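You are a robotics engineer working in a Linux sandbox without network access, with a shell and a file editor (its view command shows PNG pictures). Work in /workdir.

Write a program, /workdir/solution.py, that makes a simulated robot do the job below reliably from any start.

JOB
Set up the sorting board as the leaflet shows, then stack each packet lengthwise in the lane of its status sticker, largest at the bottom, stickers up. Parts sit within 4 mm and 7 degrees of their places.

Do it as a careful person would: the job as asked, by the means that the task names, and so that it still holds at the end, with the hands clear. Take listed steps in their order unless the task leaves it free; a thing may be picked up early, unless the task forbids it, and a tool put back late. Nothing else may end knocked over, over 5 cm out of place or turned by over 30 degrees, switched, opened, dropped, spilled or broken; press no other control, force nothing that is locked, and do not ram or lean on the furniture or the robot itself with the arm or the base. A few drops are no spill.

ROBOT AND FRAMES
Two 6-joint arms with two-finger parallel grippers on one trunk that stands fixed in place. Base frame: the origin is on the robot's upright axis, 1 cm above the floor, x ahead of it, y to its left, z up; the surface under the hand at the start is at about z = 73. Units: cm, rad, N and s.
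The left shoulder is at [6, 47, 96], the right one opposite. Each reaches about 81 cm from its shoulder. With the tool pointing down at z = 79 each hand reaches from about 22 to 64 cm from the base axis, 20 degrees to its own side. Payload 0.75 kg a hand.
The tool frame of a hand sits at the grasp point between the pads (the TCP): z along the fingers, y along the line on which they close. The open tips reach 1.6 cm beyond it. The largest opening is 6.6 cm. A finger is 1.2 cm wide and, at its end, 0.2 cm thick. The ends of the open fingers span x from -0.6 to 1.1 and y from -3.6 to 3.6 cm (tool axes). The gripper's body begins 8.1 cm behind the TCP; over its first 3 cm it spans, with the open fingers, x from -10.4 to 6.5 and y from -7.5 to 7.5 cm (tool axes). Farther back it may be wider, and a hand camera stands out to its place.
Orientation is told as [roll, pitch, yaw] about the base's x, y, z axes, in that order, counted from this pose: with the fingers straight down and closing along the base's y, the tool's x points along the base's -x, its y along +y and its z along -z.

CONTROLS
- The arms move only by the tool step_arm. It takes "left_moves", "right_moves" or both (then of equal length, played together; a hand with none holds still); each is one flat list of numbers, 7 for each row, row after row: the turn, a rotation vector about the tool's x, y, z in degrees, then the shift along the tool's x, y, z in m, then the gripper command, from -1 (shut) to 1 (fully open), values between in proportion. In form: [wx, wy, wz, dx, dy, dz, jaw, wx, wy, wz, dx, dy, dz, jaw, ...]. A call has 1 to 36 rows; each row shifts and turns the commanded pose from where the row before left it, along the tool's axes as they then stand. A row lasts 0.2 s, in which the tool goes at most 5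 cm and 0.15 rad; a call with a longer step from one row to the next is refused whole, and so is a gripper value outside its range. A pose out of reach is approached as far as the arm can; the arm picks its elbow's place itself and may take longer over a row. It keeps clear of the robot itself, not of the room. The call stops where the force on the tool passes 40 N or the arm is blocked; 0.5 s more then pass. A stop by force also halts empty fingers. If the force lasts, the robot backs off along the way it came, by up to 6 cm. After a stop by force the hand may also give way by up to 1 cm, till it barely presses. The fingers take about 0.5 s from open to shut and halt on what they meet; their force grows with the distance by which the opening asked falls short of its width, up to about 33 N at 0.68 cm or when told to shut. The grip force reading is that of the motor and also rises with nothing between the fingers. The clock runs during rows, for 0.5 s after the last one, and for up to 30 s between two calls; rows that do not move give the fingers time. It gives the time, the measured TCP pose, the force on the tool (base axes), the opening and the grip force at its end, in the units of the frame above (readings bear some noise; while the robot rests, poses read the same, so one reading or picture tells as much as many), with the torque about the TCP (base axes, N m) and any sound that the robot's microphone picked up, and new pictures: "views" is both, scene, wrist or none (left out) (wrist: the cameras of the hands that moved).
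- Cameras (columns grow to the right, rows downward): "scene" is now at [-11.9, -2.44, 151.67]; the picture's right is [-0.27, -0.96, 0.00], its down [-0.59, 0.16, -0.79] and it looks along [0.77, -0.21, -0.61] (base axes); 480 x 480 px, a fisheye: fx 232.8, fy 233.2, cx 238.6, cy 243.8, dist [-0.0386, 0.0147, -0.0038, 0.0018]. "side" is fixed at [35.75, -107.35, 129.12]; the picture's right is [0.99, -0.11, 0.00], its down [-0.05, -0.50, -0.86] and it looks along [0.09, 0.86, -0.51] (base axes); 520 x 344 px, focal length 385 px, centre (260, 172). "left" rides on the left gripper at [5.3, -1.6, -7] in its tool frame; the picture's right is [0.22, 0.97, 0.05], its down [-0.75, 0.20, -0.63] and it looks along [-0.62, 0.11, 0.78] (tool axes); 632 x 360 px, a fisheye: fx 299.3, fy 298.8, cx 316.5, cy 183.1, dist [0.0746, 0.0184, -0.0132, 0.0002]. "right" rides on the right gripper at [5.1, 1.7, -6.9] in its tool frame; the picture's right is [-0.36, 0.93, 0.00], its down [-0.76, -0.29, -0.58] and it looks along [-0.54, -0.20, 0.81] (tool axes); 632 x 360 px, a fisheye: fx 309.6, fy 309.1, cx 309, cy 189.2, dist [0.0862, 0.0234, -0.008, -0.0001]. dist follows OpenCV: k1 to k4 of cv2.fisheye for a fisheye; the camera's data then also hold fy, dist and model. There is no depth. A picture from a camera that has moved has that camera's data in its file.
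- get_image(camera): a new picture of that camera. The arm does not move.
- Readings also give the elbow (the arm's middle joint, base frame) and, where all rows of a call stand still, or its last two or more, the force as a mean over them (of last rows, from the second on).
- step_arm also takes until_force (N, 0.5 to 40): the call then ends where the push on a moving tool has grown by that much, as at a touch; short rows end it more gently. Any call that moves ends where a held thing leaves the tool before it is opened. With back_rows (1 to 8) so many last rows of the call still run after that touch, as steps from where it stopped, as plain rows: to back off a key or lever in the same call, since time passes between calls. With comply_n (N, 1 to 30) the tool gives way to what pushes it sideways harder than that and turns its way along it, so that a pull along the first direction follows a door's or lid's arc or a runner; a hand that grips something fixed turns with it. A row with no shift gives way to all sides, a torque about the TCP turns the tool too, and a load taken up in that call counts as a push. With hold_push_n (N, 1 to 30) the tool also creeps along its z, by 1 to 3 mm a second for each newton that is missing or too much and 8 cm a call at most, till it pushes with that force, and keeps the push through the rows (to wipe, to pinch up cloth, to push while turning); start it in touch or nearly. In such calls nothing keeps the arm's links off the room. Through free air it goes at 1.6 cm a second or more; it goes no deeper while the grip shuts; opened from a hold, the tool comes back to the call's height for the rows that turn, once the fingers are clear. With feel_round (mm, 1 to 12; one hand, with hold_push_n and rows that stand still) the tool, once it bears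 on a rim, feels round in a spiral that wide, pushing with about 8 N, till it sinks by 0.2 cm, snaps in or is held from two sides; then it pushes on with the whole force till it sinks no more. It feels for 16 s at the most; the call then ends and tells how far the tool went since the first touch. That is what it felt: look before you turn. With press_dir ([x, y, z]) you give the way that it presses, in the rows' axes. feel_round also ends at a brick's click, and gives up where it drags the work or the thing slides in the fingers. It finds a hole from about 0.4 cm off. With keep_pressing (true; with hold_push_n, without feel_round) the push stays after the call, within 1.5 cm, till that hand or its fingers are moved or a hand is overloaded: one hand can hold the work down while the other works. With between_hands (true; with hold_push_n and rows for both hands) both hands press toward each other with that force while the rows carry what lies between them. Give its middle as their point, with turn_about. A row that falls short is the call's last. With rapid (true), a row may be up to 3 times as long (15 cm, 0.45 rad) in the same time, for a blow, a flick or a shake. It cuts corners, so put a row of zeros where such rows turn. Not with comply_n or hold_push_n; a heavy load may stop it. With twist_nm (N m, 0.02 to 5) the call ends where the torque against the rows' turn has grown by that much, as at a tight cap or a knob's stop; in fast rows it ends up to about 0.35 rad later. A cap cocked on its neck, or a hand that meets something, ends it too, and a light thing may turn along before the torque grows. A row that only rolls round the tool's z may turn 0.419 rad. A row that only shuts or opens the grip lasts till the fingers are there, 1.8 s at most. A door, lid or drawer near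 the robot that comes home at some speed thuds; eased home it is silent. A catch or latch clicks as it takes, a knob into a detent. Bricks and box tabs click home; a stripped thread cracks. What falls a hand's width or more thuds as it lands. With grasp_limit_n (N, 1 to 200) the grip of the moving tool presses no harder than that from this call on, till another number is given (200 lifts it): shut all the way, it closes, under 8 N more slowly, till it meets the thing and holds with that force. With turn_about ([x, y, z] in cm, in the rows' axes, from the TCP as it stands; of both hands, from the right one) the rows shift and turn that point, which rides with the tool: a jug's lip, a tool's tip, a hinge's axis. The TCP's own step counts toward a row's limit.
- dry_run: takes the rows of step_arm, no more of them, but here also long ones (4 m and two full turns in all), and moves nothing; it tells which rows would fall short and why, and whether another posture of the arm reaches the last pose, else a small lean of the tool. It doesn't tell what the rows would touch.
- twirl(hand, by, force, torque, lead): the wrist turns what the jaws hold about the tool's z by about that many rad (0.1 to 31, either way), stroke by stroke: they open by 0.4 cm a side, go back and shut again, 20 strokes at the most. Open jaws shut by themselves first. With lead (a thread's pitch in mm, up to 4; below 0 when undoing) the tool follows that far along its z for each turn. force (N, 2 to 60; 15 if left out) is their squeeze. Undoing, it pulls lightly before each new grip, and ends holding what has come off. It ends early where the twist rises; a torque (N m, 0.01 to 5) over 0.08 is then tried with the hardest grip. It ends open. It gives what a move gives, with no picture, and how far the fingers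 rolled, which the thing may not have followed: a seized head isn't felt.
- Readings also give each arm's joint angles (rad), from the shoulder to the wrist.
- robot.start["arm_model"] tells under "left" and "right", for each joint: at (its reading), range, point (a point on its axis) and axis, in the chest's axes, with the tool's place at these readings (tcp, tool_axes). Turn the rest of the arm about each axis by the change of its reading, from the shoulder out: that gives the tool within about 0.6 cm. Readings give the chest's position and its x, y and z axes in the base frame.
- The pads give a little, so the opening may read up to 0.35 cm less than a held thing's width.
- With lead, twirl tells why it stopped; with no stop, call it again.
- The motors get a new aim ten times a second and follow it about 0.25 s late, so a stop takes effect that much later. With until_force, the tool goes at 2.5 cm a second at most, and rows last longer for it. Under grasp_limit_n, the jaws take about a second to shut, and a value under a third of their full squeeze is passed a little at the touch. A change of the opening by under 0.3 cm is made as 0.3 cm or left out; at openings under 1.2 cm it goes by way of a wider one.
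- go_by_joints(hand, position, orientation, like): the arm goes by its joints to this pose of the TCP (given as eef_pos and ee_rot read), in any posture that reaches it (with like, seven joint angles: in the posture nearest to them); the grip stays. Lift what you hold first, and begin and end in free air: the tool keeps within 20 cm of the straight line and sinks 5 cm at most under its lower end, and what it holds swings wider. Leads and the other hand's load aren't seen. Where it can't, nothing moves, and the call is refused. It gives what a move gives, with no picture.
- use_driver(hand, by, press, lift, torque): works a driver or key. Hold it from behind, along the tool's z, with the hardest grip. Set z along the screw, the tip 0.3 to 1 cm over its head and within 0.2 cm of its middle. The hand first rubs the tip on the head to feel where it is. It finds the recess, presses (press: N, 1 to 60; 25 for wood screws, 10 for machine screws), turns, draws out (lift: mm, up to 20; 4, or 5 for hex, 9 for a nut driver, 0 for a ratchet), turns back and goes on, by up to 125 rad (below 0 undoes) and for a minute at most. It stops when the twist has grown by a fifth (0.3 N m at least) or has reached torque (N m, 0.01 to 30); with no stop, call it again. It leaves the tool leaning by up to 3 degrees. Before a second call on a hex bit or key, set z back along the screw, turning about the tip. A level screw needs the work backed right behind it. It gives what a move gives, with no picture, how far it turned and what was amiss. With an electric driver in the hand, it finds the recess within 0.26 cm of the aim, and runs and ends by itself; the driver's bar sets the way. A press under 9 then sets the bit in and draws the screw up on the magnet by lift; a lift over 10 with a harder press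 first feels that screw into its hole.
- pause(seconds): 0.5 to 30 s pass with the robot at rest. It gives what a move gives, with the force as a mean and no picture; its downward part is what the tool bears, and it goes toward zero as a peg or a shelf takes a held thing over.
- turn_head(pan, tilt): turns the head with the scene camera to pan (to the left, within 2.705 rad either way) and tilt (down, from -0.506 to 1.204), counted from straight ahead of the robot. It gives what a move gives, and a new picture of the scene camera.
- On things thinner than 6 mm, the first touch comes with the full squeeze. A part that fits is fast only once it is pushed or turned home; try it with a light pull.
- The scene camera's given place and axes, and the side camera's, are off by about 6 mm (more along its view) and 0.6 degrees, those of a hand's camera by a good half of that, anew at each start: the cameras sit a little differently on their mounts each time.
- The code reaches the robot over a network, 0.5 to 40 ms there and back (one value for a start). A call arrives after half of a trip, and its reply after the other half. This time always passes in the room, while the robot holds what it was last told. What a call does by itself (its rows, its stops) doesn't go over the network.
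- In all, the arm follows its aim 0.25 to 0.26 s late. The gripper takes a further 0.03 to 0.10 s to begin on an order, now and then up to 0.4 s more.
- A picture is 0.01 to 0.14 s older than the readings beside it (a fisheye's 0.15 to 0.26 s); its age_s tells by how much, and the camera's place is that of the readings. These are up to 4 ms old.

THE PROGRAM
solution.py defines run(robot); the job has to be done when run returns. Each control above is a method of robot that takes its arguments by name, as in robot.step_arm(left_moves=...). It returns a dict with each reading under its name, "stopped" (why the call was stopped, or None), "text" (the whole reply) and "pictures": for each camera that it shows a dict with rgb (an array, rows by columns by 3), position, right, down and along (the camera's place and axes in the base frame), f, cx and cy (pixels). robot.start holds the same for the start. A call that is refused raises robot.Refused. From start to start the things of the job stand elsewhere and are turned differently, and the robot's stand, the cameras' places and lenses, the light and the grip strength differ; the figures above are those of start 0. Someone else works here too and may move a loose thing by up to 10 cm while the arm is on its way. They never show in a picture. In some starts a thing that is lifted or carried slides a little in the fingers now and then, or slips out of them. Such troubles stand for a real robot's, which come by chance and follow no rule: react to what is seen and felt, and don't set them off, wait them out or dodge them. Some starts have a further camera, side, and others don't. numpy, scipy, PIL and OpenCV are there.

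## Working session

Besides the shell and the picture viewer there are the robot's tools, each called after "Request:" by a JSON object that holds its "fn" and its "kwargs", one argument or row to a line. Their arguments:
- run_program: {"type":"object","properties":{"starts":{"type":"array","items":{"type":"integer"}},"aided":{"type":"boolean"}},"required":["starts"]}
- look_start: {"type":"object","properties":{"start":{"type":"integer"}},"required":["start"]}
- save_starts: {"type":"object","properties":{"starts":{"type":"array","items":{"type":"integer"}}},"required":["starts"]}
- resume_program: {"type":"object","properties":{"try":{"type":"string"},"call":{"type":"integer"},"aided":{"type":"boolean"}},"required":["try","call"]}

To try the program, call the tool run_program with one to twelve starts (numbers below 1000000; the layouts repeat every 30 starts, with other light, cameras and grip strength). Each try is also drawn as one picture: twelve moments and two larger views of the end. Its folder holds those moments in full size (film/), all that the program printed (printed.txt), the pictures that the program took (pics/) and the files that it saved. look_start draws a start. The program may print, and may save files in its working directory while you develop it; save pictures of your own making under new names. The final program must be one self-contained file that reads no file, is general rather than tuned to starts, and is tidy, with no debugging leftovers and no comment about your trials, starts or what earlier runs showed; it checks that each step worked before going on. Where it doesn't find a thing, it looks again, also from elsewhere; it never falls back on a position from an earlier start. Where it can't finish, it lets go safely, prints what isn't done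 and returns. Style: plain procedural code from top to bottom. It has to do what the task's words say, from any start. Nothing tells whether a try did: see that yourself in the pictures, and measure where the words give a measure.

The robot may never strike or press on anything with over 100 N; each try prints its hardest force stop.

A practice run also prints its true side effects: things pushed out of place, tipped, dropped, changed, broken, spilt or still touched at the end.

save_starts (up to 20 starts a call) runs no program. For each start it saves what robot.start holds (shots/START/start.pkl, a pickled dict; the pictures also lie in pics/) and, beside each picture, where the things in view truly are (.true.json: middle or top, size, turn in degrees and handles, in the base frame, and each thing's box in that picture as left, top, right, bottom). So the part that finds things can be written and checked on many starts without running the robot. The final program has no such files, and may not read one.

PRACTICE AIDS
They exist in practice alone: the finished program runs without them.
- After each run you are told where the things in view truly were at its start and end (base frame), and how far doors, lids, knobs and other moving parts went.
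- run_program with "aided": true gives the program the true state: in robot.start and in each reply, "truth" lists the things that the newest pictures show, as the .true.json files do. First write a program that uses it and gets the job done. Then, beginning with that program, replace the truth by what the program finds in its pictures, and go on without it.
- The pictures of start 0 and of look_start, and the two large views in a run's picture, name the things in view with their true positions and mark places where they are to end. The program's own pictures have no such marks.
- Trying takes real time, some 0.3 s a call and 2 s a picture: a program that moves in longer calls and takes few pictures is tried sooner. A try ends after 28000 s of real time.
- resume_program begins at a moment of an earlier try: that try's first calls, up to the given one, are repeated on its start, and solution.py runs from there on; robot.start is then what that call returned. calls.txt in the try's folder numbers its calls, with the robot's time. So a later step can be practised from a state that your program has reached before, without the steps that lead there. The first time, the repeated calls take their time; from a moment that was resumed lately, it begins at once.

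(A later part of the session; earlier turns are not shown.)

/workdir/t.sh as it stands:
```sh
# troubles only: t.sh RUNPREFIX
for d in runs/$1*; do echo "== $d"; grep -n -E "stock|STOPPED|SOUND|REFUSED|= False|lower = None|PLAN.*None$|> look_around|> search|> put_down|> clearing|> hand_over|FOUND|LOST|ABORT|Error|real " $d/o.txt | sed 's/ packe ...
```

```bash
cd /workdir && cat src/62_leaflet.py src/64_stock.py src/66_watch.py src/70_plan.py src/72_moves.py
```

```text
# ---------------------------------------------------------------- the leaflet
# Its frame lies in the middle of its lower edge, with x up the sheet and z out of it. The plan
# is its dark picture of the finished board from above.

LEAFLET_SIZE, LEAFLET_LEAN = (28.3, 39.8), 30 * DEG
PLAN_MIDDLE, PLAN_SIZE, PLAN_LANES = np.array([6.0, -14.3, 0]), (3.95, 8.55), (2.95, 0.95, -1.05, -3.05)
LEAFLET_BOXES = [block(0, LEAFLET_SIZE[0], -LEAFLET_SIZE[1] / 2, LEAFLET_SIZE[1] / 2, -12, 0.2)]


def leaflet_edges():
    sheet = np.concatenate(outline(LEAFLET_SIZE[0] / 2, -LEAFLET_SIZE[1] / 2, LEAFLET_SIZE[1] / 2, 0, 1))[::3]
    plan = np.concatenate(outline(PLAN_SIZE[0] / 2, -PLAN_SIZE[1] / 2, PLAN_SIZE[1] / 2, 0, -1))
    sheet[:, 0] += LEAFLET_SIZE[0] / 2
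    plan[:, :3] += PLAN_MIDDLE
    return np.r_[sheet, plan]


def leaflet_behind(board):
    return board @ pose((12, 0, 0.5 - PLATE), turn((LEAFLET_LEAN - np.pi / 2) * Y))


def read_plan(view, sheet):
    """Looks for the plan near a plane. Gives its place in that plane and the lanes' colours, or None."""
    spots = np.stack(np.meshgrid(np.arange(-2, 14, 0.1), np.arange(-32, 4, 0.1), [0], indexing="ij"), -1)[:, :, 0]
    pixels = project(view, apply(sheet, spots))
    shown = in_sight(view, pixels).astype(np.float32)
    grey = np.log(sample(view["rgb"], pixels).mean(-1) + 15)
    inner, outer = [(round(10 * PLAN_SIZE[1]) + rim, round(10 * PLAN_SIZE[0]) + rim) for rim in (0, 12)]
    darkness = (cv2.blur(grey, outer) - cv2.blur(grey, inner)) * (cv2.blur(shown, outer) > 0.99)
    middle = spots[np.unravel_index(darkness.argmax(), darkness.shape)]
    patch = np.array([(x, y, 0) for x in np.linspace(-0.9, 0, 7) for y in np.linspace(-0.45, 0.45, 9)])
    seen = sample(view["paint"], project(view, apply(sheet, [middle + y * Y + patch for y in PLAN_LANES])), 0)
    shares = (seen[..., None] == np.arange(len(COLOURS))).mean(1) + 0.3 * (seen == BROWN).mean(1)[:, None] * [1, 0, 0, 0]
    if darkness.max() > 0.15 and shares.max(1).min() > 0.1 and len(set(shares.argmax(1))) == len(COLOURS):
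        return middle, tuple(COLOURS[i] for i in shares.argmax(1))
    return None


def read_leaflet(world, views):
    """Reads the order of the lanes and fits the leaflet's pose. Tells whether two views or more agreed."""
    sheet = leaflet_behind(world["board"])
    facing = [(unit(view["T"][:3, 3] - apply(sheet, PLAN_MIDDLE)) @ sheet[:3, 2], view) for view in views]
    views = [view for cosine, view in sorted(facing, key=lambda pair: -pair[0]) if cosine > 0.45]
    readings = [reading for reading in (read_plan(view, sheet) for view in views) if reading]
    orders = [order for _, order in readings]
    order = max(orders, key=orders.count, default=None)
    if orders.count(order) < max(2, 0.7 * len(orders)):
        return False
    guess = sheet @ pose(np.median([middle - PLAN_MIDDLE for middle, _ in readings[:3]], 0) * Y)
    fit = fit_edges(views[:10], leaflet_edges(), guess, 1.0, np.diag([1.2, 1.0, 0.1, 0, 0.01, 0.07, 0.025]))
    world["order"] = order
    if fit["support"] > 0.5:
        world["leaflet"] = placed(LEAFLET_BOXES, fit["T"], fit["scale"])
    return True


# ---------------------------------------------------------------- taking stock

RACK_BOXES = [block(-3, 3, -6.5, 6.5, -RACK_PLATE, 0), block(-1.9, 1.9, -4.6, 4.6, 0, 1.0)]
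HALF_TURN = pose(axes=turn(np.pi * Z))


def table_evidence(world, views):
    middle, height = world["board"][:3, 3], table_height(world)
    return gather_evidence(views, (middle[0] - 35, middle[1] - 58, height), (middle[0] + 28, middle[1] + 58, height + 6.7))


def take_stock(world):
    """Calibrates, reads the leaflet and finds the parts. Tells whether the work can begin."""
    views = get_bearings(world)
    if not views:
        return False
    views += survey_table(world)
    if not read_leaflet(world, views):
        return False
    evidence = table_evidence(world, views)
    for part in world["parts"]:
        fit = find_part(world, views, evidence, part)
        if fit and fit["score"] > 0.25:
            part["T"] = fit["T"]
    world["surveyed"] = True
    note_table(world)
    assign_seats(world)
    return True


def note_table(world):
    """The table spans at least the things that stand on it, and each sign stands on a rack."""
    feet = np.concatenate([corners(box) for box in kit_boxes(world) if box is not world["leaflet"][0]])
    world["table"] = cv2.convexHull(feet[:, :2].astype(np.float32))
    for part in world["parts"]:
        if part["kind"] == "sign" and part["T"] is not None and part["T"][2, 2] > 0.9:
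            world["racks"] += placed(RACK_BOXES, part["T"], world["scale"])


def assign_seats(world):
    """Gives each part its pose on the board and its step: dividers, signs, then packets by size."""
    scale, lengthwise, stacks = world["scale"], turn(-np.pi / 2 * Z), dict.fromkeys(COLOURS, 0.0)
    dividers = [part for part in world["parts"] if part["kind"] == "divider"]
    for part, y in zip(sorted(dividers, key=lambda part: 0 if part["T"] is None else -part["T"][1, 3]), SLOTS):
        part.update(seat=pose(scale * y * Y, lengthwise), step=0)
    for colour, y in zip(world["order"], LANES):
        for part in [part for part in world["parts"] if part["colour"] == colour]:
            if part["kind"] == "sign":
                part.update(seat=pose(scale * (POCKET_X * X + y * Y)), step=1)
            else:
                part.update(seat=pose(scale * (y * Y + stacks[colour] * Z), lengthwise),
                            step=2 + list(PACKETS).index(part["name"].split()[0]))
                stacks[colour] += part["size"][2]


def ways_round(part, T):
    """Signs and dividers may sit either way round."""
    return [T] if part["kind"] == "packet" else [T, T @ HALF_TURN]


def middle_of(world, part):
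    return apply(part["T"], part["size"][2] * world["scale"] / 2 * Z)


def misfit(world, part, T, goal):
    """How far the part's middle is from where it is to be, and by what angle it is turned."""
    middle = pose(part["size"][2] * world["scale"] / 2 * Z)
    twists = [twist_between(way @ middle, T @ middle) for way in ways_round(part, goal)]
    return np.linalg.norm(twists[0][:3]), min(np.linalg.norm(twist[3:]) for twist in twists)


def is_seated(world, part, distance=0.3, angle=5.5 * DEG):
    return part["T"] is not None and np.less(misfit(world, part, part["T"], world["board"] @ part["seat"]),
                                             (distance, angle)).all()


# ---------------------------------------------------------------- keeping track of the parts

GOOD_FIT, SURE_FIT = 0.25, 0.33
LYING_STILL, DISTURBED = np.diag([0.2, 0.2, 0.06, 0.005, 0.005, 0.03]), np.diag([0.6, 0.6, 0.5, 0.08, 0.08, 0.1])


def make_way(world, arm):
    park(world, world["arms"][OTHER[arm["hand"]]])


def go_to_see(world, arm, part, T):
    """Brings a free hand's camera to where it measures the part in this pose best. Tells whether it could."""
    other = world["arms"][OTHER[arm["hand"]]]
    boxes = screens(world, part, T) + placed(gripper_boxes(other, opening(world, other)), tool(world, other), 1)

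    def worth(place):
        view = imagined_view(arm, place)
        _, points, _, normal, _ = edges_in_view(view, part["edges"][::2], T, world["scale"], part["opaque"], boxes)
        motion = np.einsum("nmk,nk->nm", flow(view, points, T[:3, 3], np.diag([0.1] * 3 + [0.02] * 3 + [0])), normal)
        broadside = abs(unit(view["T"][:3, 3] - T[:3, 3]) @ T[:3, 0])
        return np.linalg.slogdet(motion.T @ motion + np.eye(7))[1] + 20 * min(broadside, 0.6)

    poses = viewpoints(world, arm, T[None, :3, 3], (18, 42), 100, 55)
    arm["jaw"] = WIDE
    return len(poses) > 0 and travel(world, arm, max(poses, key=worth))


def confirm(world, views, part, modes=LYING_STILL, least=GOOD_FIT):
    """Measures a part about the pose where it is thought to be. Tells whether it is there."""
    fit = fit_part(world, views, part, part["T"], modes)
    if fit["score"] > least:
        part["T"] = fit["T"]
    return fit["score"] > least


def lying_on(world, part, T):
    """The other parts that are in or over the room which a part takes in this pose, the highest first."""
    points = np.concatenate([corners(box) for box in placed(part["boxes"], T, world["scale"])])
    core = apply(T, (CORNERS * np.maximum(part["size"] - 0.8, 0.1) + part["size"] * Z / 2) * world["scale"])
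    rooms = np.array([core + lift * Z for lift in (0.4, 2.5, 5, 7.5)])
    others = [other for other in world["parts"] if other is not part and other["T"] is not None
              and middle_of(world, other)[2] > points[:, 2].min()
              and gaps(rooms, placed(other["boxes"], other["T"], world["scale"])).min() < 0]
    return sorted(others, key=lambda other: -middle_of(world, other)[2])


def review(world, views, part):
    """Measures a part again in views that must show it. It is lost if they don't, unless it bears another."""
    covered = any(middle_of(world, other)[2] > middle_of(world, part)[2] + 2
                  for other in lying_on(world, part, part["T"]))
    if not (confirm(world, views, part) or covered or confirm(world, views, part, DISTURBED, SURE_FIT)):
        part["T"], part["lost_at"] = None, part["T"][:3, 3]


def find_lost(world, views, low, high):
    """Looks for the lost parts in a region: first standing on the table, then lying in any way."""
    lost = [part for part in world["parts"] if part["T"] is None]
    if not lost:
        return
    evidence = gather_evidence(views, (*low[:2], table_height(world)), (*high[:2], table_height(world) + 15))
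    for fallen, least in ((False, SURE_FIT), (True, SURE_FIT), (False, GOOD_FIT)):
        for part in lost:
            fit = part["T"] is None and find_part(world, views, evidence, part, fallen)
            if fit and fit["score"] > least:
                part["T"] = fit["T"]


def look_over(world, spots, most):
    """Surveys spots with the hand on their side, checks the parts among them and looks for the lost ones."""
    views, world["surveyed"] = [], False
    for hand, arm in world["arms"].items():
        own = spots[:, 1] * SIDE[hand] > -4
        if own.mean() > 0.3:
            make_way(world, arm)
            arm["jaw"] = WIDE
            views += survey(world, arm, spots[own | (own.mean() > 0.7)], 4, most)
    world["surveyed"] = True
    known = [part for part in world["parts"] if part["T"] is not None]
    for part in sorted(known, key=lambda part: -middle_of(world, part)[2]):
        if np.linalg.norm((spots - middle_of(world, part))[:, :2], axis=1).min() < 2.5:
            review(world, views, part)
    find_lost(world, views, spots.min(0) - 7, spots.max(0) + 7)


def look_around(world, place):
    steps = range(-12, 13, 3)
    look_over(world, np.array([(place[0] + x, place[1] + y, table_height(world) + 3) for x in steps for y in steps]), 6)


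def search(world, part):
    """Looks for a lost part near where it was, then over the whole table."""
    if part["lost_at"] is not None:
        look_around(world, part["lost_at"])
    for side in (1, -1):
        if part["T"] is None:
            look_over(world, table_spots(world)[table_spots(world)[:, 1] * side > -3], 12)


# ---------------------------------------------------------------- planning grasps
# A hold is one arm's grasp of a part at one place: "grasp" is the tool's pose in the part's frame,
# "tool" its pose in the room (rolled off the grasp where reach demands it), "cost" its risk.

HOVER, REGRASP_COST, BENT_ELBOW = 6.0, 2.5, 1.1


def list_grasps(world, part, T):
    """The pinches on the side of the part that is uppermost in this pose: poses, widths and costs."""
    inward = max((X, Y, Z, -X, -Y, -Z), key=lambda axis: -T[2, :3] @ axis)
    grasps = []
    for (B, size), closing in zip(placed([part["boxes"][0], part["boxes"][-1]], pose(), world["scale"]), (X, Z)):
        if inward @ closing:
            continue
        along, thickness = np.cross(closing, inward), abs(size @ inward)
        span = abs(size @ along) / 2 - 1.0
        depths = [d for d in (1.0, 1.5, 2.0) if d < thickness - 0.9]
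        if part["kind"] == "divider" and closing[2]:
            depths = [0.8]
        for lean, offset, depth, flip in itertools.product(np.arange(-60, 61, 7.5) * DEG, np.linspace(-span, span, 9),
                                                           depths or [thickness - 0.06], (1, -1)):
            ahead = np.cos(lean) * inward + np.sin(lean) * along
            axes = np.array([flip * (np.cos(lean) * along - np.sin(lean) * inward), flip * closing, ahead]).T
            tip = B[:3, 3] + offset * along + (depth - thickness / 2) * inward
            cost = 0.03 * offset ** 2 + 0.3 * (offset / span) ** 2 + 0.6 * (2 - depth) ** 2 + 0.7 * lean ** 2
            grasps.append((pose(tip - axes @ TIP, axes), size @ closing, cost))
    return [np.array(column) for column in zip(*grasps)]


def jaw_gap(width, roll=0.0):
    """The least opening with which the fingers pass down or up beside a part."""
    return min(width + (0.7 if width > 1 else 1.2) + 2.2 * abs(roll), WIDE)


def pose_costs(arm, tools, widths, boxes, roll=0.0):
    """The risk of working at each tool pose: infinite out of reach or without room."""
    costs = np.full(len(tools), np.inf)
    usable = reachable(arm, tools, 0.5) & (tools[:, 2, 2] < -0.45)
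    usable[usable] = reachable(arm, shifted(tools[usable], HOVER * Z))
    for width in np.unique(widths[usable]):
        some = usable & (widths == width)
        room = clearances(gripper_pieces(arm, jaw_gap(width, roll)), tools[some], boxes)
        costs[some] = np.where(room > -0.15, 3 * np.exp(-room / 0.3) + 0.5 * np.exp(-room), np.inf)
        costs[some] += 0.15 * sum(~reachable(arm, tools[some], spare) for spare in (1.2, 2, 3))
        costs[some] += 0.8 * np.maximum(BENT_ELBOW - solve(arm["hand"], tools[some])[:, 2], 0)
    return costs


def list_holds(world, part, T, grasps, taking):
    """For each arm and grasp, the best hold for taking the part from a pose or for leaving it there."""
    poses, widths, own_costs = grasps
    boxes, holds = obstacles(world, part), {}
    usual = {"packet": 9, "sign": 15, "divider": 12}[part["kind"]] * DEG * (1 if taking else 0.6)
    rolls = np.array([0, 0.5, -0.5, 1, -1, 1.5, -1.5, 2, -2, 2.5, -2.5]) * usual
    for arm in world["arms"].values():
        body = np.array([corners(box) for box in body_boxes(arm)])
        best = np.where(clearances(body, poses, placed(part["boxes"], pose(), world["scale"])) > 0.8, np.inf, -1)
        for roll in rolls if taking or part["kind"] == "packet" else rolls[:1]:
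            index = np.flatnonzero(best > (roll / usual) ** 2 + 0.5)
            if taking:
                level = unit(np.cross(Z, (T @ poses[index])[:, :3, 1]))
                tilt = Rotation.from_rotvec(roll * level).as_matrix()
                tools = pose((T @ poses[index] @ pose(PINCH))[:, :3, 3], tilt @ (T @ poses[index])[:, :3, :3]) @ pose(-PINCH)
            else:
                edge = np.sign(roll) * part["size"][0] * world["scale"] / 2 * X
                tools = T @ about(edge, turn(roll * Y)) @ poses[index]
            costs = pose_costs(arm, tools, widths[index], boxes, roll) + (roll / usual) ** 2 + 0.5 * bool(roll)
            for i, tool_pose, cost in zip(index, tools, costs):
                if cost < best[i]:
                    best[i] = cost
                    holds[arm["hand"], i] = {"hand": arm["hand"], "grasp": poses[i], "width": widths[i], "roll": roll,
                                             "tool": tool_pose, "cost": cost + own_costs[i] / 2}
    return holds


# ---------------------------------------------------------------- planning moves
# A move takes a part with one hold ("take") and leaves it with another ("leave") in a pose "T",
# which lies "depth" deep in a slot or pocket.

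DEPTHS = {"packet": 0.0, "sign": POCKET_TOP, "divider": RAIL_TOP}


def cheapest(options):
    return min(options, key=lambda option: option["cost"], default=None)


def list_stops(world, part, avoid):
    """Poses in which a part can wait for another grasp, and their costs: empty pockets or free table."""
    boxes, scale = kit_boxes(world, part) + world["racks"] + list(avoid), world["scale"]
    if part["kind"] == "sign":
        stops = np.array([way for y in LANES
                          for way in ways_round(part, world["board"] @ pose(scale * (POCKET_X * X + y * Y)))])
        free = clearances(corners(block(-0.5, 0.5, -3, 3, 2.5, 6))[None], stops, boxes) > 0.2
        return stops[free], np.zeros(free.sum())
    x, y, across, along = cv2.boundingRect(world["table"])
    spots = [(a, b, table_height(world)) for a in range(x, x + across, 3) for b in range(y, y + along, 3)
             if cv2.pointPolygonTest(world["table"], (a, b), True) > 4]
    stops = pose(np.array(spots)[:, None], turns(Z, np.arange(0, 360, 15) * DEG)).reshape(-1, 4, 4)
    room = clearances(((CORNERS + Z / 2) * (part["size"] * scale + 2 * X))[None], stops, boxes)
    return stops[room > 0.8], 2 * np.exp(-room[room > 0.8])


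def leg_costs(world, holds, stops, boxes):
    """For each stop and hold: the cost of the hold and of its grasp at that stop (without boxes, by reach alone)."""
    costs = np.full((len(stops), len(holds) + 1), np.inf)
    for i, hold in enumerate(holds):
        arm, tools = world["arms"][hold["hand"]], stops @ hold["grasp"]
        costs[:, i] = hold["cost"] + pose_costs(arm, tools, np.full(len(tools), hold["width"]), boxes)
    return costs


def varied(holds):
    """The cheapest hold for each arm and orientation."""
    kinds = {}
    for hold in sorted(holds, key=lambda hold: hold["cost"]):
        kinds.setdefault((hold["hand"], *hold["grasp"][:3, :3].round(2).ravel()), hold)
    return list(kinds.values())


def relay_move(world, part, takes, leaves, avoid):
    """The best move to a stop from which one of the last holds can take the part, or else nearer to that."""
    (stops, own_costs), takes, leaves = list_stops(world, part, avoid), varied(takes), varied(leaves)
    goal = world["board"] @ part["seat"]
    for boxes, keep in (([], 80), (obstacles(world, part), 1)):
        first = leg_costs(world, takes, stops, boxes)
        farther = 12 + np.abs(stops[:, 1, 3] - goal[1, 3]) / 8 - stops[:, :3, 1] @ goal[:3, 1]
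        costs = own_costs + first.min(1) + np.minimum(leg_costs(world, leaves, stops, boxes).min(1), farther)
        best = np.argsort(costs)[:keep]
        if not np.isfinite(costs).any():
            return None
        stops, own_costs = stops[best], own_costs[best]
    take = takes[first[best[0]].argmin()]
    return {"take": take, "leave": {**take, "tool": stops[0] @ take["grasp"], "roll": 0.0}, "T": stops[0],
            "depth": POCKET_TOP * world["scale"] * (part["kind"] == "sign"), "last": False,
            "cost": costs[best[0]] + REGRASP_COST}


def best_move(world, part, grasps, takes, direct=True, avoid=()):
    """The cheapest way toward the part's seat that begins with one of these holds (not direct: to a stop)."""
    goals, moves = ways_round(part, world["board"] @ part["seat"]), []
    for goal in goals if direct else []:
        moves += [{"take": takes[key], "leave": leave, "T": goal, "depth": DEPTHS[part["kind"]] * world["scale"],
                   "last": True, "cost": takes[key]["cost"] + leave["cost"]}
                  for key, leave in list_holds(world, part, goal, grasps, False).items() if key in takes]
    if takes and (not moves or cheapest(moves)["cost"] > cheapest(takes.values())["cost"] + REGRASP_COST):
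        upright = list_grasps(world, part, goals[0])
        leaves = [hold for goal in goals for hold in list_holds(world, part, goal, upright, False).values()]
        moves += filter(None, [relay_move(world, part, takes.values(), leaves, avoid)])
    return cheapest(moves)


def plan_move(world, part, direct=True, avoid=()):
    grasps = list_grasps(world, part, part["T"])
    return best_move(world, part, grasps, list_holds(world, part, part["T"], grasps, True), direct, avoid)


def present_grasp(arm):
    return inverse(arm["grip"])[None], np.array([arm["width"]]), np.zeros(1)


def plan_carry(world, arm, direct):
    """Like plan_move, for a part that is in the hand."""
    take = {"hand": arm["hand"], "grasp": inverse(arm["grip"]), "width": arm["width"], "cost": 0.0}
    return best_move(world, arm["held"], present_grasp(arm), {(arm["hand"], 0): take}, direct)
```

```bash
cd /workdir && cat src/80_handle.py src/90_run.py dbg0.py dbg5.py
```

```text
# ---------------------------------------------------------------- taking and leaving parts

GRIP_FORCE = {"packet": 12, "sign": 200, "divider": 200}


def roomiest_gap(world, arm, part, hold):
    """The opening that leaves the fingers most room between the part and its neighbours."""
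    boxes, width = obstacles(world, part), hold["width"]
    return max(np.linspace(jaw_gap(width, hold["roll"]), jaw_gap(width + 1.6, hold["roll"]), 5),
               key=lambda gap: min(clearances(finger_pieces(gap), hold["tool"][None], boxes)[0], (gap - width) / 2))


def is_holding(world, arm):
    return -min(0.5, arm["width"] - 0.06) < opening(world, arm) - arm["width"] < 0.5


def rise(world, arm, height):
    """Straight up, slowly at first."""
    return glide(world, arm, [shifted(tool(world, arm), h * Z) for h in (0.5, 1, 1.5, 2, height)], 1.2)


def squared_grip(seen, grasp):
    """The part's pose in the tool once the closing fingers have centred and squared it."""
    slip = pose(-PINCH) @ seen @ grasp @ pose(PINCH)
    return pose(PINCH + slip[:3, 3] * [1, 0, 1], turn(turn_of(slip) * Y)) @ pose(-PINCH) @ inverse(grasp)


def take(world, part, hold):
    """Picks a part up, measuring it again on the way. Tells whether it is in the hand."""
    arm, relative = world["arms"][hold["hand"]], inverse(part["T"]) @ hold["tool"]
    gap, tips = roomiest_gap(world, arm, part, hold), TIP + np.outer([1, -1], Y) * max(hold["width"] / 2, 2)
    top = max(corners(box)[:, 2].max() for box in placed(part["boxes"], part["T"], world["scale"]))
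    above = top - apply(hold["tool"], finger_pieces(gap))[..., 2].min() + 0.6
    make_way(world, arm)
    arm["jaw"] = WIDE
    if not travel(world, arm, shifted(hold["tool"], HOVER * Z)):
        return False
    for height, tolerance in ((above, [0.15, 0.15, 0.35]), (0, [0.22, 0.22, 0.3])):
        if not confirm(world, [hand_view(world, arm)], part):
            rise(world, arm, 4)
            return False
        goal, arm["jaw"] = shifted(part["T"] @ relative, height * Z), gap
        if not (glide(world, arm, [goal], 0.7) and settle(world, arm, goal, tips, tolerance)):
            rise(world, arm, HOVER)
            return False
    seen = inverse(tool(world, arm)) @ part["T"]
    set_jaws(world, arm, 0, grasp_limit_n=GRIP_FORCE[part["kind"]])
    arm["width"] = hold["width"]
    if not is_holding(world, arm):
        set_jaws(world, arm, gap)
        rise(world, arm, HOVER)
        return False
    arm.update(held=part, grip=squared_grip(seen, hold["grasp"]))
    part["T"] = None
    rise(world, arm, HOVER)
    return True


def both_views(world, arm, watcher):
    """A picture by the working hand, and one by the watching hand with the working gripper blanked out."""
    views = [hand_view(world, arm)]
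    if watcher:
        views.append(hand_view(world, watcher))
        blank_out(views[1], apply(tool(world, arm), gripper_pieces(arm, opening(world, arm))), 1)
    return views


def measure_grip(world, arm, watcher):
    """Measures how the part lies in the hand. Tells whether it was seen there."""
    if not is_holding(world, arm):
        return False
    views, here = both_views(world, arm, watcher), tool(world, arm)
    thin, guess = arm["width"] < 1, here @ arm["grip"]
    for slide, swing in ((0.12, 0.03), (0.6, 0.15)):
        twists = np.diag([slide, 0.04, slide, 0.08 if thin else 0.02, swing, 0.02 if thin else 0.008])
        modes = modes_about(apply(here, PINCH), guess[:3, 3], twists @ np.kron(np.eye(2), here[:3, :3].T))
        fit = fit_part(world, views, arm["held"], guess, modes)
        if fit["score"] > GOOD_FIT:
            arm["grip"] = inverse(here) @ fit["T"]
            return True
    return False


def leaving_hold(world, arm, part, T):
    return list_holds(world, part, T, present_grasp(arm), False).get((arm["hand"], 0))


def entry_path(world, arm, move):
    """Tool poses that bring a thin part into its slot: one end first, up to that end's stop, then level."""
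    half, depth, paths = arm["held"]["size"][1] * world["scale"] / 2, move["depth"], []
    for end in (1, -1):
        tilt = about(end * half * Y, turn(-0.27 * end * depth / half * X))
        stages = ((tilt, -0.35, depth + 0.3), (tilt, -0.35, 0.66 * depth), (tilt, 0.22, 0.66 * depth),
                  (pose(), 0.2, 0.5 * depth), (pose(), 0, 0))
        paths.append(np.array([move["T"] @ pose(end * slide * Y + height * Z) @ T @ inverse(arm["grip"])
                               for T, slide, height in stages]))
    return max(paths, key=lambda path: reachable(arm, path).all() + solve(arm["hand"], path[1])[2])


def lower(world, arm, move, watcher, trusting):
    """Lowers the held part from above into its place. Gives the hold there, or None if it did not get in."""
    part, depth = arm["held"], move["depth"]
    for height, tolerance in ((1.0, [0.4, 0.4, 0.5]), (0, [0.13, 0.13, 0.22])):
        hold = (measure_grip(world, arm, watcher) or trusting) and leaving_hold(world, arm, part, move["T"])
        if not hold or not is_holding(world, arm):
            return None
        path = entry_path(world, arm, move) if depth else [shifted(hold["tool"], 0.25 * Z)]
        goal, feet = shifted(path[0], height * Z), apply(arm["grip"], (CORNERS[::2] + Z / 2) * part["size"])
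        if not (glide(world, arm, [goal], 0.7) and settle(world, arm, goal, feet, tolerance)):
            return None
    if depth:
        if not (glide(world, arm, path[1:2], 0.35) and glide(world, arm, path[2:], 0.35, False)):
            return None
        measure_grip(world, arm, watcher)
        ends = apply(inverse(move["T"]) @ tool(world, arm) @ arm["grip"], np.outer([0.5, -0.5], Y) * part["size"])
        if np.abs(ends[:, 0]).max() > 0.45 or ends[:, 2].max() > depth - 0.7 or not is_holding(world, arm):
            return None
    return hold


def let_go(world, arm, gap, T):
    """Leaves the held part, which should come to rest in that pose, and lifts the hand off it."""
    set_jaws(world, arm, gap)
    arm["held"]["T"], arm["held"] = T, None
    rise(world, arm, HOVER)
    set_jaws(world, arm, WIDE)


def put_down(world, arm):
    """The last resort: lowers the held part until it touches, and leaves it there."""
    for _ in range(40):
        lowest = apply(tool(world, arm), load_pieces(world, arm, arm["width"]))[..., 2].min()
        if lowest < table_height(world) + 0.3 or not glide(world, arm, [shifted(tool(world, arm), -0.9 * Z)], 0.5):
            break
    let_go(world, arm, jaw_gap(arm["width"]), tool(world, arm) @ arm["grip"])


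def carry(world, arm, move):
    """Brings the held part to its place and checks it there."""
    part, other = arm["held"], world["arms"][OTHER[arm["hand"]]]
    for attempt in range(7):
        hold = watcher = None
        if is_holding(world, arm) and travel(world, arm, shifted(move["leave"]["tool"], HOVER * Z)):
            if arm["width"] < 1 and go_to_see(world, other, part, shifted(move["T"], 3 * Z)):
                watcher = other
            hold = lower(world, arm, move, watcher, attempt > 1)
        if hold:
            let_go(world, arm, roomiest_gap(world, arm, part, hold), move["T"])
            if not confirm(world, both_views(world, arm, watcher), part):
                look_around(world, move["T"][:3, 3])
            return
        if not is_holding(world, arm):
            world["reading"] = world["robot"].pause(seconds=1.5)
            if opening(world, arm) > 0.06:
                break
            arm["held"], part["lost_at"] = None, tool(world, arm)[:3, 3]
            rise(world, arm, HOVER)
            return
        rise(world, arm, 4)
        move = plan_carry(world, arm, move["last"] and attempt < 4) or move
    put_down(world, arm)
    look_around(world, part["T"][:3, 3])


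# ---------------------------------------------------------------- the job

MOST_TRIES, EASY_COST = 9, 2.0


def make_move(world, part, move):
    part["tries"] += 1
    if take(world, part, move["take"]):
        carry(world, world["arms"][move["take"]["hand"]], move)
    else:
        look_around(world, middle_of(world, part))


def in_the_way(world, part):
    """The parts that lie on this one or in its seat."""
    above = [other for other in lying_on(world, part, part["T"])
             if middle_of(world, other)[2] > middle_of(world, part)[2] and other["kind"] == "packet"]
    return above + [other for other in lying_on(world, part, world["board"] @ part["seat"])
                    if not is_seated(world, other)]


def move_aside(world, part, blocked):
    """A move that takes a part well away from another one."""
    return plan_move(world, part, False, [(pose(middle_of(world, blocked), blocked["T"][:3, :3]), blocked["size"] + 7)])


def clearing_move(world, part):
    """A part to take away so that this one can be moved, and the move for that."""
    blockers = in_the_way(world, part)
    if blockers:
        return blockers[0], move_aside(world, blockers[0], part)
    others = [other for other in world["parts"] if other is not part and other["T"] is not None]
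    for other in sorted(others, key=lambda other: np.linalg.norm(middle_of(world, other) - middle_of(world, part)))[:5]:
        T, other["T"] = other["T"], None
        helps, other["T"] = plan_move(world, part), T
        other = (in_the_way(world, other) + [other])[0]
        move = helps and move_aside(world, other, part)
        if move:
            return other, move
    return part, None


def next_move(world, waiting):
    """The first of the waiting parts that is easy to take, else the easiest, else one that makes room; and its move."""
    options = []
    for part in waiting:
        move = not in_the_way(world, part) and plan_move(world, part)
        if move and move["take"]["cost"] < EASY_COST:
            return part, move
        if move:
            options.append((part, move))
    if options:
        return min(options, key=lambda option: option[1]["cost"])
    return next((option for option in (clearing_move(world, part) for part in waiting) if option[1]), (None, None))


def work(world):
    """Seats the parts step by step. Tells whether all are seated."""
    while True:
        waiting = [part for part in world["parts"] if not is_seated(world, part)]
        if not waiting:
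            return True
        step = min(part["step"] for part in waiting)
        waiting = [part for part in waiting if part["step"] == step and part["tries"] < MOST_TRIES]
        waiting.sort(key=lambda part: (part["T"] is not None, not part["tries"],
                                       -abs((world["board"] @ part["seat"])[1, 3])))
        if waiting and waiting[0]["T"] is None:
            search(world, waiting[0])
            waiting[0]["tries"] += 3 * (waiting[0]["T"] is None)
            continue
        part, move = next_move(world, waiting)
        if not move or part["tries"] >= MOST_TRIES:
            return False
        make_move(world, part, move)


def inspect(world):
    """Looks the whole board over. Tells whether all parts are seated."""
    look_over(world, apply(world["board"], [(x, y, 5) for x in range(-12, 10, 3) for y in range(-21, 22, 3)]), 6)
    return all(is_seated(world, part) for part in world["parts"])


def run(robot):
    world = make_world(robot)
    if take_stock(world):
        for _ in range(3):
            if not work(world) or inspect(world):
                break
    for arm in world["arms"].values():
        park(world, arm)
    for part in world["parts"]:
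        if part["seat"] is None or not is_seated(world, part, 0.4, 7 * DEG):
            print("Not done:", part["name"], "is not in its place")
import pickle,time,glob,os
_o=open('o.txt','w',buffering=1)
np.set_printoptions(precision=2,suppress=True,linewidth=200)
def say(*a): print(*a,file=_o)
def checkpoint(w):
    r={k:v for k,v in w['reading'].items() if k not in('pictures','truth')}
    pickle.dump({**w,'robot':None,'reading':r},open('ck_%.2f.pkl'%r['t'],'wb'))
def restore(robot):
    t=robot.start['t']
    if t<1: return None
    F=glob.glob('/workdir/runs/*/ck_*.pkl'); f=min(F,key=lambda f:abs(float(f.split('ck_')[1][:-4])-t))
    w=pickle.load(open(f,'rb')); say('restored',f,t,np.subtract(w['reading']['left_eef_pos'],robot.start['left_eef_pos'])); w['robot']=robot; w['reading']=robot.start
    return w

_W={}; _V=[]; _F=open('fits.pkl','wb')
def _t(): return '%6.1f #%d'%(_W['w']['reading']['t'],_W['robot'].n)
def _d(a):
    if isinstance(a,dict) and 'name' in a: return a['name']
    if isinstance(a,dict) and 'offsets' in a: return a['hand']
    if isinstance(a,dict) and 'take' in a: return 'move(%s -> %s at %s yaw %.0f last %s c%.1f)'%(_d(a['take']),_d(a['leave']),a['T'][:3,3].round(1),heading(a['T'])/DEG,a['last'],a['cost'])
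    if isinstance(a,dict) and 'grasp' in a: g=a['grasp']; return '%s[l%.0f tip%s r%.0f c%.1f]'%(a['hand'][0],np.arcsin(np.clip(g[1,2],-1,1))/DEG,apply(g,TIP).round(1),a.get('roll',0)/DEG,a['cost'])
    if a is None or isinstance(a,(bool,np.bool_,int,str)): return str(a)
    if isinstance(a,float): return '%.2f'%a
    if isinstance(a,np.ndarray) and a.shape==(3,): return str(a.round(1))
    return ''
def _wrap(name,pre=False,extra=None):
    f=globals().get(name)
    if f is None: return
    def g(*a,**k):
        if pre: say(_t(),'>',name,*filter(None,map(_d,a[1:])))
        n=_W['robot'].n; r=f(*a,**k)
        say(_t(),' ',name,*([] if pre else filter(None,map(_d,a[1:]))),'=',_d(r),extra(a,r,_W['robot'].n-n) if extra else '')
        if (name=='lower' and not r) or name=='look_around':
            _W['bad']=_W.get('bad',0)+1
            if _W['bad']>_BAD: raise _Stop('trouble')
        return r
    globals()[name]=g
class _Robot:
    def __init__(s,r): s.r=r; s.n=0; s.p=0; s.start=r.start; s.Refused=r.Refused
    def __getattr__(s,k):
        def f(**kw):
            s.n+=1
            if time.time()-_T0>_LIMIT: raise _Stop('time')
            try: r=getattr(s.r,k)(**kw)
            except s.Refused as e: say('REFUSED',k,e); raise
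            if r.get('stopped'): say(_t(),'STOPPED',r['stopped'])
            for l in r.get('text','').split('\n'):
                if 'sound' in l.lower() or 'heard' in l.lower(): say(_t(),'SOUND',l)
            return r
        return f
def _pack(views): return [{**v,'rgb':cv2.imencode('.jpg',v['rgb'],[1,97,cv2.IMWRITE_JPEG_SAMPLING_FACTOR,cv2.IMWRITE_JPEG_SAMPLING_FACTOR_444])[1],'free':cv2.imencode('.png',v['free'])[1],'paint':cv2.imencode('.png',v['paint'])[1]} for v in views]
_find_lost=find_lost
def find_lost(w,views,low,high):
    lost=[p for p in w['parts'] if p['T'] is None]
    if lost: pickle.dump({'w':{**w,'robot':None,'reading':None},'views':_pack(views),'low':low,'high':high},open('lost_%d.pkl'%_W['robot'].n,'wb'))
    _find_lost(w,views,low,high)
    for p in lost: say(_t(),'FOUND' if p['T'] is not None else 'LOST',p['name'],*([] if p['T'] is None else [p['T'][:3,3],'up',p['T'][2,:3]]))
_fit_part=fit_part
def fit_part(w,views,part,T,modes):
    r=_fit_part(w,views,part,T,modes)
    if w['table'] is not None:
        n=len(_V); _V.append(0); d=twist_between(T,r['T'])
        say(_t(),'   fit%d'%n,part['name'],'v%d sup %.2f paint %.2f n %d'%(len(views),r['support'],r['paint'],r['count']),'mm',(d[:3]*10).round(1),'deg',(d[3:]/DEG).round(1))
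        pickle.dump({'n':n,'t':w['reading']['t'],'name':part['name'],'T':T,'modes':modes,'fit':r,'scale':w['scale'],'board':w['board'],'poses':[p['T'] for p in w['parts']],
          'views':None if views is _W.get('views') else _pack(views)},_F); _F.flush(); _W['views']=views
    return r
def _err(a,r,n):
    d=twist_between(np.reshape(a[2],(-1,4,4))[-1],tool(a[0],a[1])); return 'calls %d mm %s deg %.1f F %s'%(n,(d[:3]*10).round(1),np.linalg.norm(d[3:])/DEG,np.round(a[0]['reading'][a[1]['hand']+'_wrist_force']))
def _seat(w,p):
    if p['T'] is None or p['seat'] is None: return 'unknown'
    m=pose(p['size'][2]/2*Z); d=(inverse(w['board'])@p['T']@m-p['seat']@m)[:3,3]; return 'seat mm %s deg %.1f'%((d*10).round(1),misfit(w,p,p['T'],w['board']@p['seat'])[1]/DEG)
for _n in ('take','carry','lower','look_around','search','put_down','clearing_move','inspect','hand_over','make_room'): _wrap(_n,True)
for _n in ('plan_carry','go_to_see','let_go'): _wrap(_n)
_wrap('confirm',extra=lambda a,r,n:_seat(a[0],a[2]))
_wrap('settle',extra=_err); _wrap('glide',extra=_err)
_wrap('set_jaws',extra=lambda a,r,n:'open %.2f N %.1f'%(opening(a[0],a[1]),a[0]['reading'][a[1]['hand']+'_grasp_force']))
_plan_move=plan_move
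def plan_move(w,*a):
    checkpoint(w); r=_plan_move(w,*a); say('\n'+_t(),'PLAN',*map(_d,a),_d(r)); return r
_make_world=make_world; _take_stock=take_stock; _run=run
def make_world(robot):
    w=restore(robot); _W['resumed']=bool(w); f=_make_world(robot) if not w else w
    if w:
        for p,q in zip(w['parts'],make_parts()): p.update({k:v for k,v in q.items() if k not in p or k in('edges','skin','boxes','opaque','rests')})
        if 'patch' in globals(): patch(w)
    _W['w']=f; return f
def take_stock(w):
    if _W['resumed']: return True
    r=_take_stock(w); say(_t(),'stock',r,'k %.3f'%w['scale'],w['board'][:3,3],'%.1f'%(heading(w['board'])/DEG),w['order'],'missing',[p['name'] for p in w['parts'] if p['T'] is None]); return r
def run(robot):
    _W['robot']=_Robot(robot); t0=time.time()
    try: _run(_W['robot'])
    except _Stop as e: say('ABORT',e); print('ABORT',e)
    except Exception:
        import traceback; say(traceback.format_exc()); raise
    w=_W['w']; checkpoint(w)
    for p in w['parts']:
        if p['tries']: say('END',p['name'],p['tries'],_seat(w,p))
    say('END',_t(),'real %.0f cpu %.0f'%(time.time()-t0,time.process_time()))

class _Stop(Exception): pass
_T0=time.time(); _LIMIT=2400; _BAD=6
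_follow=follow; _G=open('follow.pkl','wb')
def follow(w,a,path,free=True):
    b=dict(hand=a['hand'],q0=joints(w,a)-a['offsets'],aim0=solve(a['hand'],a['aim']),miss=a['miss'].copy(),path=np.array(path)-a['offsets'],free=free,held=_d(a['held']),known=a['aim_known'])
    r=_follow(w,a,path,free); pickle.dump(dict(b,q1=joints(w,a)-a['offsets'],aim1=solve(a['hand'],a['aim']),ok=r,F=w['reading'][a['hand']+'_wrist_force'],M=w['reading'][a['hand']+'_moment'],n=_W['robot'].n),_G); _G.flush(); return r
```

```bash
cd /workdir && ls runs && sh t.sh 016 && cat lib.py m15.py m18.py
```

```text
002_start1
004_start0
005_start1
005_start14
005_start5
006_start3
006_start6
007_start2
007_start8
008_start4
008_start6
009_start0
010_start0
011_start0
012_start0
013_start0
013_start1
014_start0
014_start3
015_start3
016_start30
016_start31
016_start32
016_start33
== runs/016_start30
1 #96 stock True k 0.979 [ 56.03 -13.08 73.93] 6.5 ('yellow', 'blue', 'green', 'red') missing []
393 #420 settle right = False calls 4 mm [5. 0.9 5.1] deg 0.9 F [-4. -1. -6.]
394 #420 lower = None 
871 #723 inspect = False 
961:END 1577.0 #754 real 1288 cpu 62
ly:2/1.0 lb:2/1.5 lg:2/1.5 lr:2/1.4 my:1/2.7 mg:1/1.7 mr:1/2.0 sy:1/1.6 sb:2/2.2 sg:1/0.9 sr:2/2.2 ys:1/0.8 bs:1/0.7 gs:2/0.5 rs:2/0.4 d1:1/1.3 d2:1/1.7 d3:1/1.1 d4:1/1.3 
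== runs/016_start31
1 #110 stock True k 0.960 [54.8 -2.04 74.86] -2.5 ('yellow', 'blue', 'green', 'red') missing []
398 #416 confirm large yellow = False seat mm [-208.3 -150.8 -8.8] deg 87.7
400 #417 take = False 
401 #417 > look_around [34. -1.8 76. ]
409 #437 confirm large yellow = False seat mm [-208.3 -150.8 -8.8] deg 87.7
411 #437 confirm large yellow 0.33 = False seat mm [-208.3 -150.8 -8.8] deg 87.7
413 #437 FOUND large yellow [ 32.07 -10.77 74.03] up [-0. 0.01 1. ]
826 #715 settle left = False calls 4 mm [-0.6 0.2 -5.4] deg 1.6 F [-3. 4. 4.]
827 #715 lower = None 
884 #749 inspect = False 
988 #816 inspect = False 
989 #816 > clearing_move medium green
1120 #901 inspect = False 
1140:END 1924.9 #902 real 1554 cpu 76
ly:4/1.6 lb:2/1.1 lg:1/1.9 lr:3/3.1 my:1/2.7 mg:3/1.8 mr:2/2.1 sy:1/1.5 sb:2/1.7 sg:3/0.3 sr:1/1.4 ys:1/1.3 bs:1/1.5 gs:1/1.0 rs:1/2.1 d1:1/1.9 d2:1/1.0 d3:1/1.3 d4:2/1.0 
== runs/016_start32
1 #97 stock True k 0.976 [ 50.6 -26.35 74.08] -0.5 ('yellow', 'blue', 'green', 'red') missing []
342 #365 confirm large green = False seat mm [-182.9 518.2 -9. ] deg 3.6
344 #366 take = False 
345 #366 > look_around [32.7 20.7 75.3]
347 #378 confirm large green = False seat mm [-182.9 518.2 -9. ] deg 3.6
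349 #378 confirm large green 0.33 = False seat mm [-182.9 518.2 -9. ] deg 3.6
355 #378 FOUND large green [37.25 16.17 73.23] up [0. 0. 1.]
787 #625 inspect = False 
788 #625 > clearing_move medium yellow
969:END 1478.4 #707 real 1214 cpu 62
ly:1/0.8 lb:1/1.2 lg:3/2.5 lr:1/1.7 my:3/1.4 mg:1/0.7 mr:1/1.8 sy:4/1.4 sb:2/0.7 sg:1/0.5 sr:1/1.0 ys:1/2.3 bs:1/1.4 gs:2/0.6 rs:1/1.3 d1:1/2.1 d2:1/1.3 d3:1/2.1 d4:1/0.3 
== runs/016_start33
1 #105 stock True k 1.020 [61.52 -2.85 74.01] -1.7 ('yellow', 'blue', 'green', 'red') missing []
54 #146 lower = None 
57 #150 STOPPED stopped in row 12 (left hand): the force on the tool passed its limit at 40 N (the readings are from after the stop); the co
58 #150 go_to_see left divider 4 = False 
62 #155 settle right = False calls 3 mm [ 3.4 0.8 12.7] deg 1.3 F [ 3. -1. 8.]
63 #155 lower = None 
298 #358 PLAN red sign None
299 #358 > clearing_move red sign
301 #358 PLAN red sign None
303 #358 PLAN red sign None
305 #358 PLAN red sign None
307 #358 PLAN red sign None
309 #358 PLAN red sign None
318:END 786.5 #361 real 677 cpu 42
ys:1/0.9 bs:1/1.6 gs:1/1.0 d1:1/1.8 d2:1/2.1 d3:1/1.2 d4:2/0.4 
import glob as _g
for _f in sorted(_g.glob('/workdir/src/[0-9]*.py')): exec(compile(open(_f).read(),_f,'exec'))
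from dev import truth,start,save,grid
import pickle,json,glob,time
np.set_printoptions(precision=3,suppress=True,linewidth=170)
def draw(view,items,s=2,flip=True,gamma=0.7,label=None):
    im=(255*(view['rgb']/255)**gamma).astype(np.uint8); im[view['free']==0]//=np.array([1,2,2],np.uint8)
    im=cv2.resize(im,None,fx=s,fy=s,interpolation=cv2.INTER_CUBIC)
    for px,col in items:
        for u in (px+.5)*s-.5:
            u=np.round(u).astype(int)
            if 0<=u[0]<im.shape[1] and 0<=u[1]<im.shape[0]: im[u[1]:u[1]+1+(s>1),u[0]:u[0]+1+(s>1)]=col
    im=np.ascontiguousarray(im[::-1,::-1]) if flip else im
    if label: cv2.putText(im,label,(5,18),0,0.55,(255,255,0),2)
    return im
def plane(view,T,x0,x1,y0,y1,res,scale=1):
    a,b=np.meshgrid(np.arange(x1,x0,-res),np.arange(y1,y0,-res),indexing='ij')
    px=project(view,apply(T,np.stack([a,b,a*0],-1)*scale))
    return sample(view['rgb'],px,cv2.INTER_CUBIC),in_sight(view,px)
def log(s):
    return pickle.load(open(sorted(glob.glob(f'/workdir/runs/*_start{s}/log.pkl'))[-1],'rb'))
def prep(s):
    L=log(s); w=L['w']; V=L['views']+L['cal']
    g=apply(w['board'],np.stack(np.meshgrid(np.linspace(-6,6,8),np.linspace(-18,16,20),[0]),-1).reshape(-1,3))
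    for h in HANDS:
        c=np.median([np.median(sample(v['rgb'],project(v,g))[in_sight(v,project(v,g))],0) for v in L['cal'] if v['hand']==h],0)
        w['arms'][h]['white']=c
        for v in V+L['leaf']:
            if v['hand']==h: v['paint']=paints(v['rgb'],c)
    return L,w,V
def fits(run):
    f=open(glob.glob(f'/workdir/runs/{run}/fits.pkl')[0],'rb'); out=[]
    while True:
        try: out.append(pickle.load(f))
        except Exception: return out
        if out[-1]['views'] is None: out[-1]['views']=out[-2]['views']
def unpack(r):
    V=[{**v,**{k:cv2.imdecode(v[k],-1) for k in('rgb','free','paint')}} for v in r['views']]
    w={'board':r['board'],'scale':r['scale'],'parts':make_parts(),'leaflet':[],'racks':[]}
    for p,T in zip(w['parts'],r['poses']): p['T']=T
    return w,V,[p for p in w['parts'] if p['name']==r['name']][0]
def overlay(w,v,p,Ts,label,size=(420,300),zoom=None):
    px=[edges_in_view(v,p['edges'],T,w['scale'],p['opaque'],screens(w,p,T))[2] for T in Ts]
    a=project(v,apply(Ts[-1],p['edges'][:,:3]*w['scale'])); a=np.clip(a,0,[631,359]); c=(a.min(0)+a.max(0))/2; z=zoom or min(4,*(np.array(size)/(np.ptp(a,axis=0)+30)))
    M=np.array([[-z,0,size[0]/2+z*c[0]],[0,-z,size[1]/2+z*c[1]]]); im=(255*(v['rgb']/255)**.7).astype(np.uint8); im[v['free']==0]//=np.array([1,2,2],np.uint8)
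    im=cv2.warpAffine(im,M,size,flags=cv2.INTER_CUBIC)
    for q,col in zip(px[::-1],[(255,0,255),(0,255,255)]):
        for u in np.round(q@M[:,:2].T+M[:,2]).astype(int):
            if 0<=u[0]<size[0] and 0<=u[1]<size[1]: im[u[1]:u[1]+2,u[0]:u[0]+2]=col
    cv2.putText(im,label,(4,16),0,0.5,(255,255,0),2); return im
def stream(f):
    f=open(f,'rb'); out=[]
    while True:
        try: out.append(pickle.load(f))
        except Exception: return out
from lib import *
import sys,os
CN={'done':'green','pending':'yellow','process':'blue','problem':'red'}
def fake(s):
    S=start(s)
    class R: start=S
    w=make_world(R); tr=truth(s)
    B=pickle.load(open('boards.pkl','rb')) if os.path.exists('boards.pkl') else {}
    if s not in B: B[s]=find_board(make_view(S['pictures']['scene']))['T']; pickle.dump(B,open('boards.pkl','wb'))
    d=[t for t in tr if 'divider' in t['name']]; k=d[0]['size'][1]/17.7; th=d[0]['foot_top_z'][0]
    w['scale']=k; w['board']=B[s].copy(); e=np.array(S['pictures']['scene']['position']); w['board'][:3,3]=e+(B[s][:3,3]-e)*(th+PLATE*k-e[2])/(B[s][2,3]-e[2]); w['surveyed']=True; w['order']=COLOURS
    w['leaflet']=placed(LEAFLET_BOXES,leaflet_behind(w['board']),1); N={p['name']:p for p in w['parts']}; n=0
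    for t in tr:
        W=t['name'].split(); T=pose((*t['centre'][:2],t['foot_top_z'][0]),turn(Z*t['yaw']*DEG))
        if W[-1]=='divider':
            n+=1
            if n<5: N['divider %d'%n]['T']=T
        elif W[-1]=='sign': N[W[0]+' sign']['T']=T@pose(axes=turn(Z*np.pi/2))
        else: N['%s %s packet'%(W[0],CN[W[-2]])]['T']=T
    return w
def desc(h,T):
    g=h['grasp']; tip=apply(g,TIP); return '%s c%.1f l%.0f s%.1f z%.1f r%.0f'%(h['hand'][0],h['cost'],np.arcsin(g[1,2])/DEG,tip[1],tip[2],h['roll']/DEG)
if __name__=='__main__':
  for s in range(int(sys.argv[1]),int(sys.argv[2])):
    w=fake(s); k=w['scale']; P=w['parts']; H={c:0 for c in COLOURS}; t0=time.time(); out=[]
    for i,p in enumerate(P[15:]+P[11:15]+P[:11]):
        if p['kind']=='divider': G=pose((0,SLOTS[i]*k,0),turn(-Z*np.pi/2))
        elif p['kind']=='sign': G=pose((POCKET_X*k,LANES[COLOURS.index(p['colour'])]*k,0))
        else: G=pose((0,LANES[COLOURS.index(p['colour'])]*k,H[p['colour']]),turn(-Z*np.pi/2)); H[p['colour']]+=p['size'][2]*k
        G=w['board']@G; gr=list_grasps(w,p,G)
        for tag,T,tk in (('pick',p['T'],True),('place',G,False)):
            if T is None: continue
            hs=list_holds(w,p,T,gr,tk); b=min(hs.values(),key=lambda h:h['cost'],default=None)
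            if b is None or b['cost']>3: out.append('%s %s: %s'%(tag,p['name'].replace(' packet',''),desc(b,T) if b else 'NONE'))
        p['T']=G
    print(s,w['board'][:2,3].round(),'%.2f %.0fs'%(k,time.time()-t0),' | '.join(out),flush=True)
from m15 import *
for s in range(int(sys.argv[1]),int(sys.argv[2])):
    w=fake(s); note_table(w); assign_seats(w); t0=time.time(); out=[]
    for p in sorted(w['parts'],key=lambda p:(p['step'],-abs((w['board']@p['seat'])[1,3]))):
        o=''
        if p['T'] is not None:
            for i in range(4):
                m=plan_move(w,p)
                if m is None: o+='NONE'; break
                o+=m['take']['hand'][0]+'%.0f'%(m['take']['cost']+m['leave']['cost']); p['T']=m['T']
                if m['last']: break
            out.append(''.join(x[0] for x in p['name'].split())+':'+o)
        p['T']=w['board']@p['seat']
    print(s,'%.0fs'%(time.time()-t0),' '.join(out),flush=True)
```

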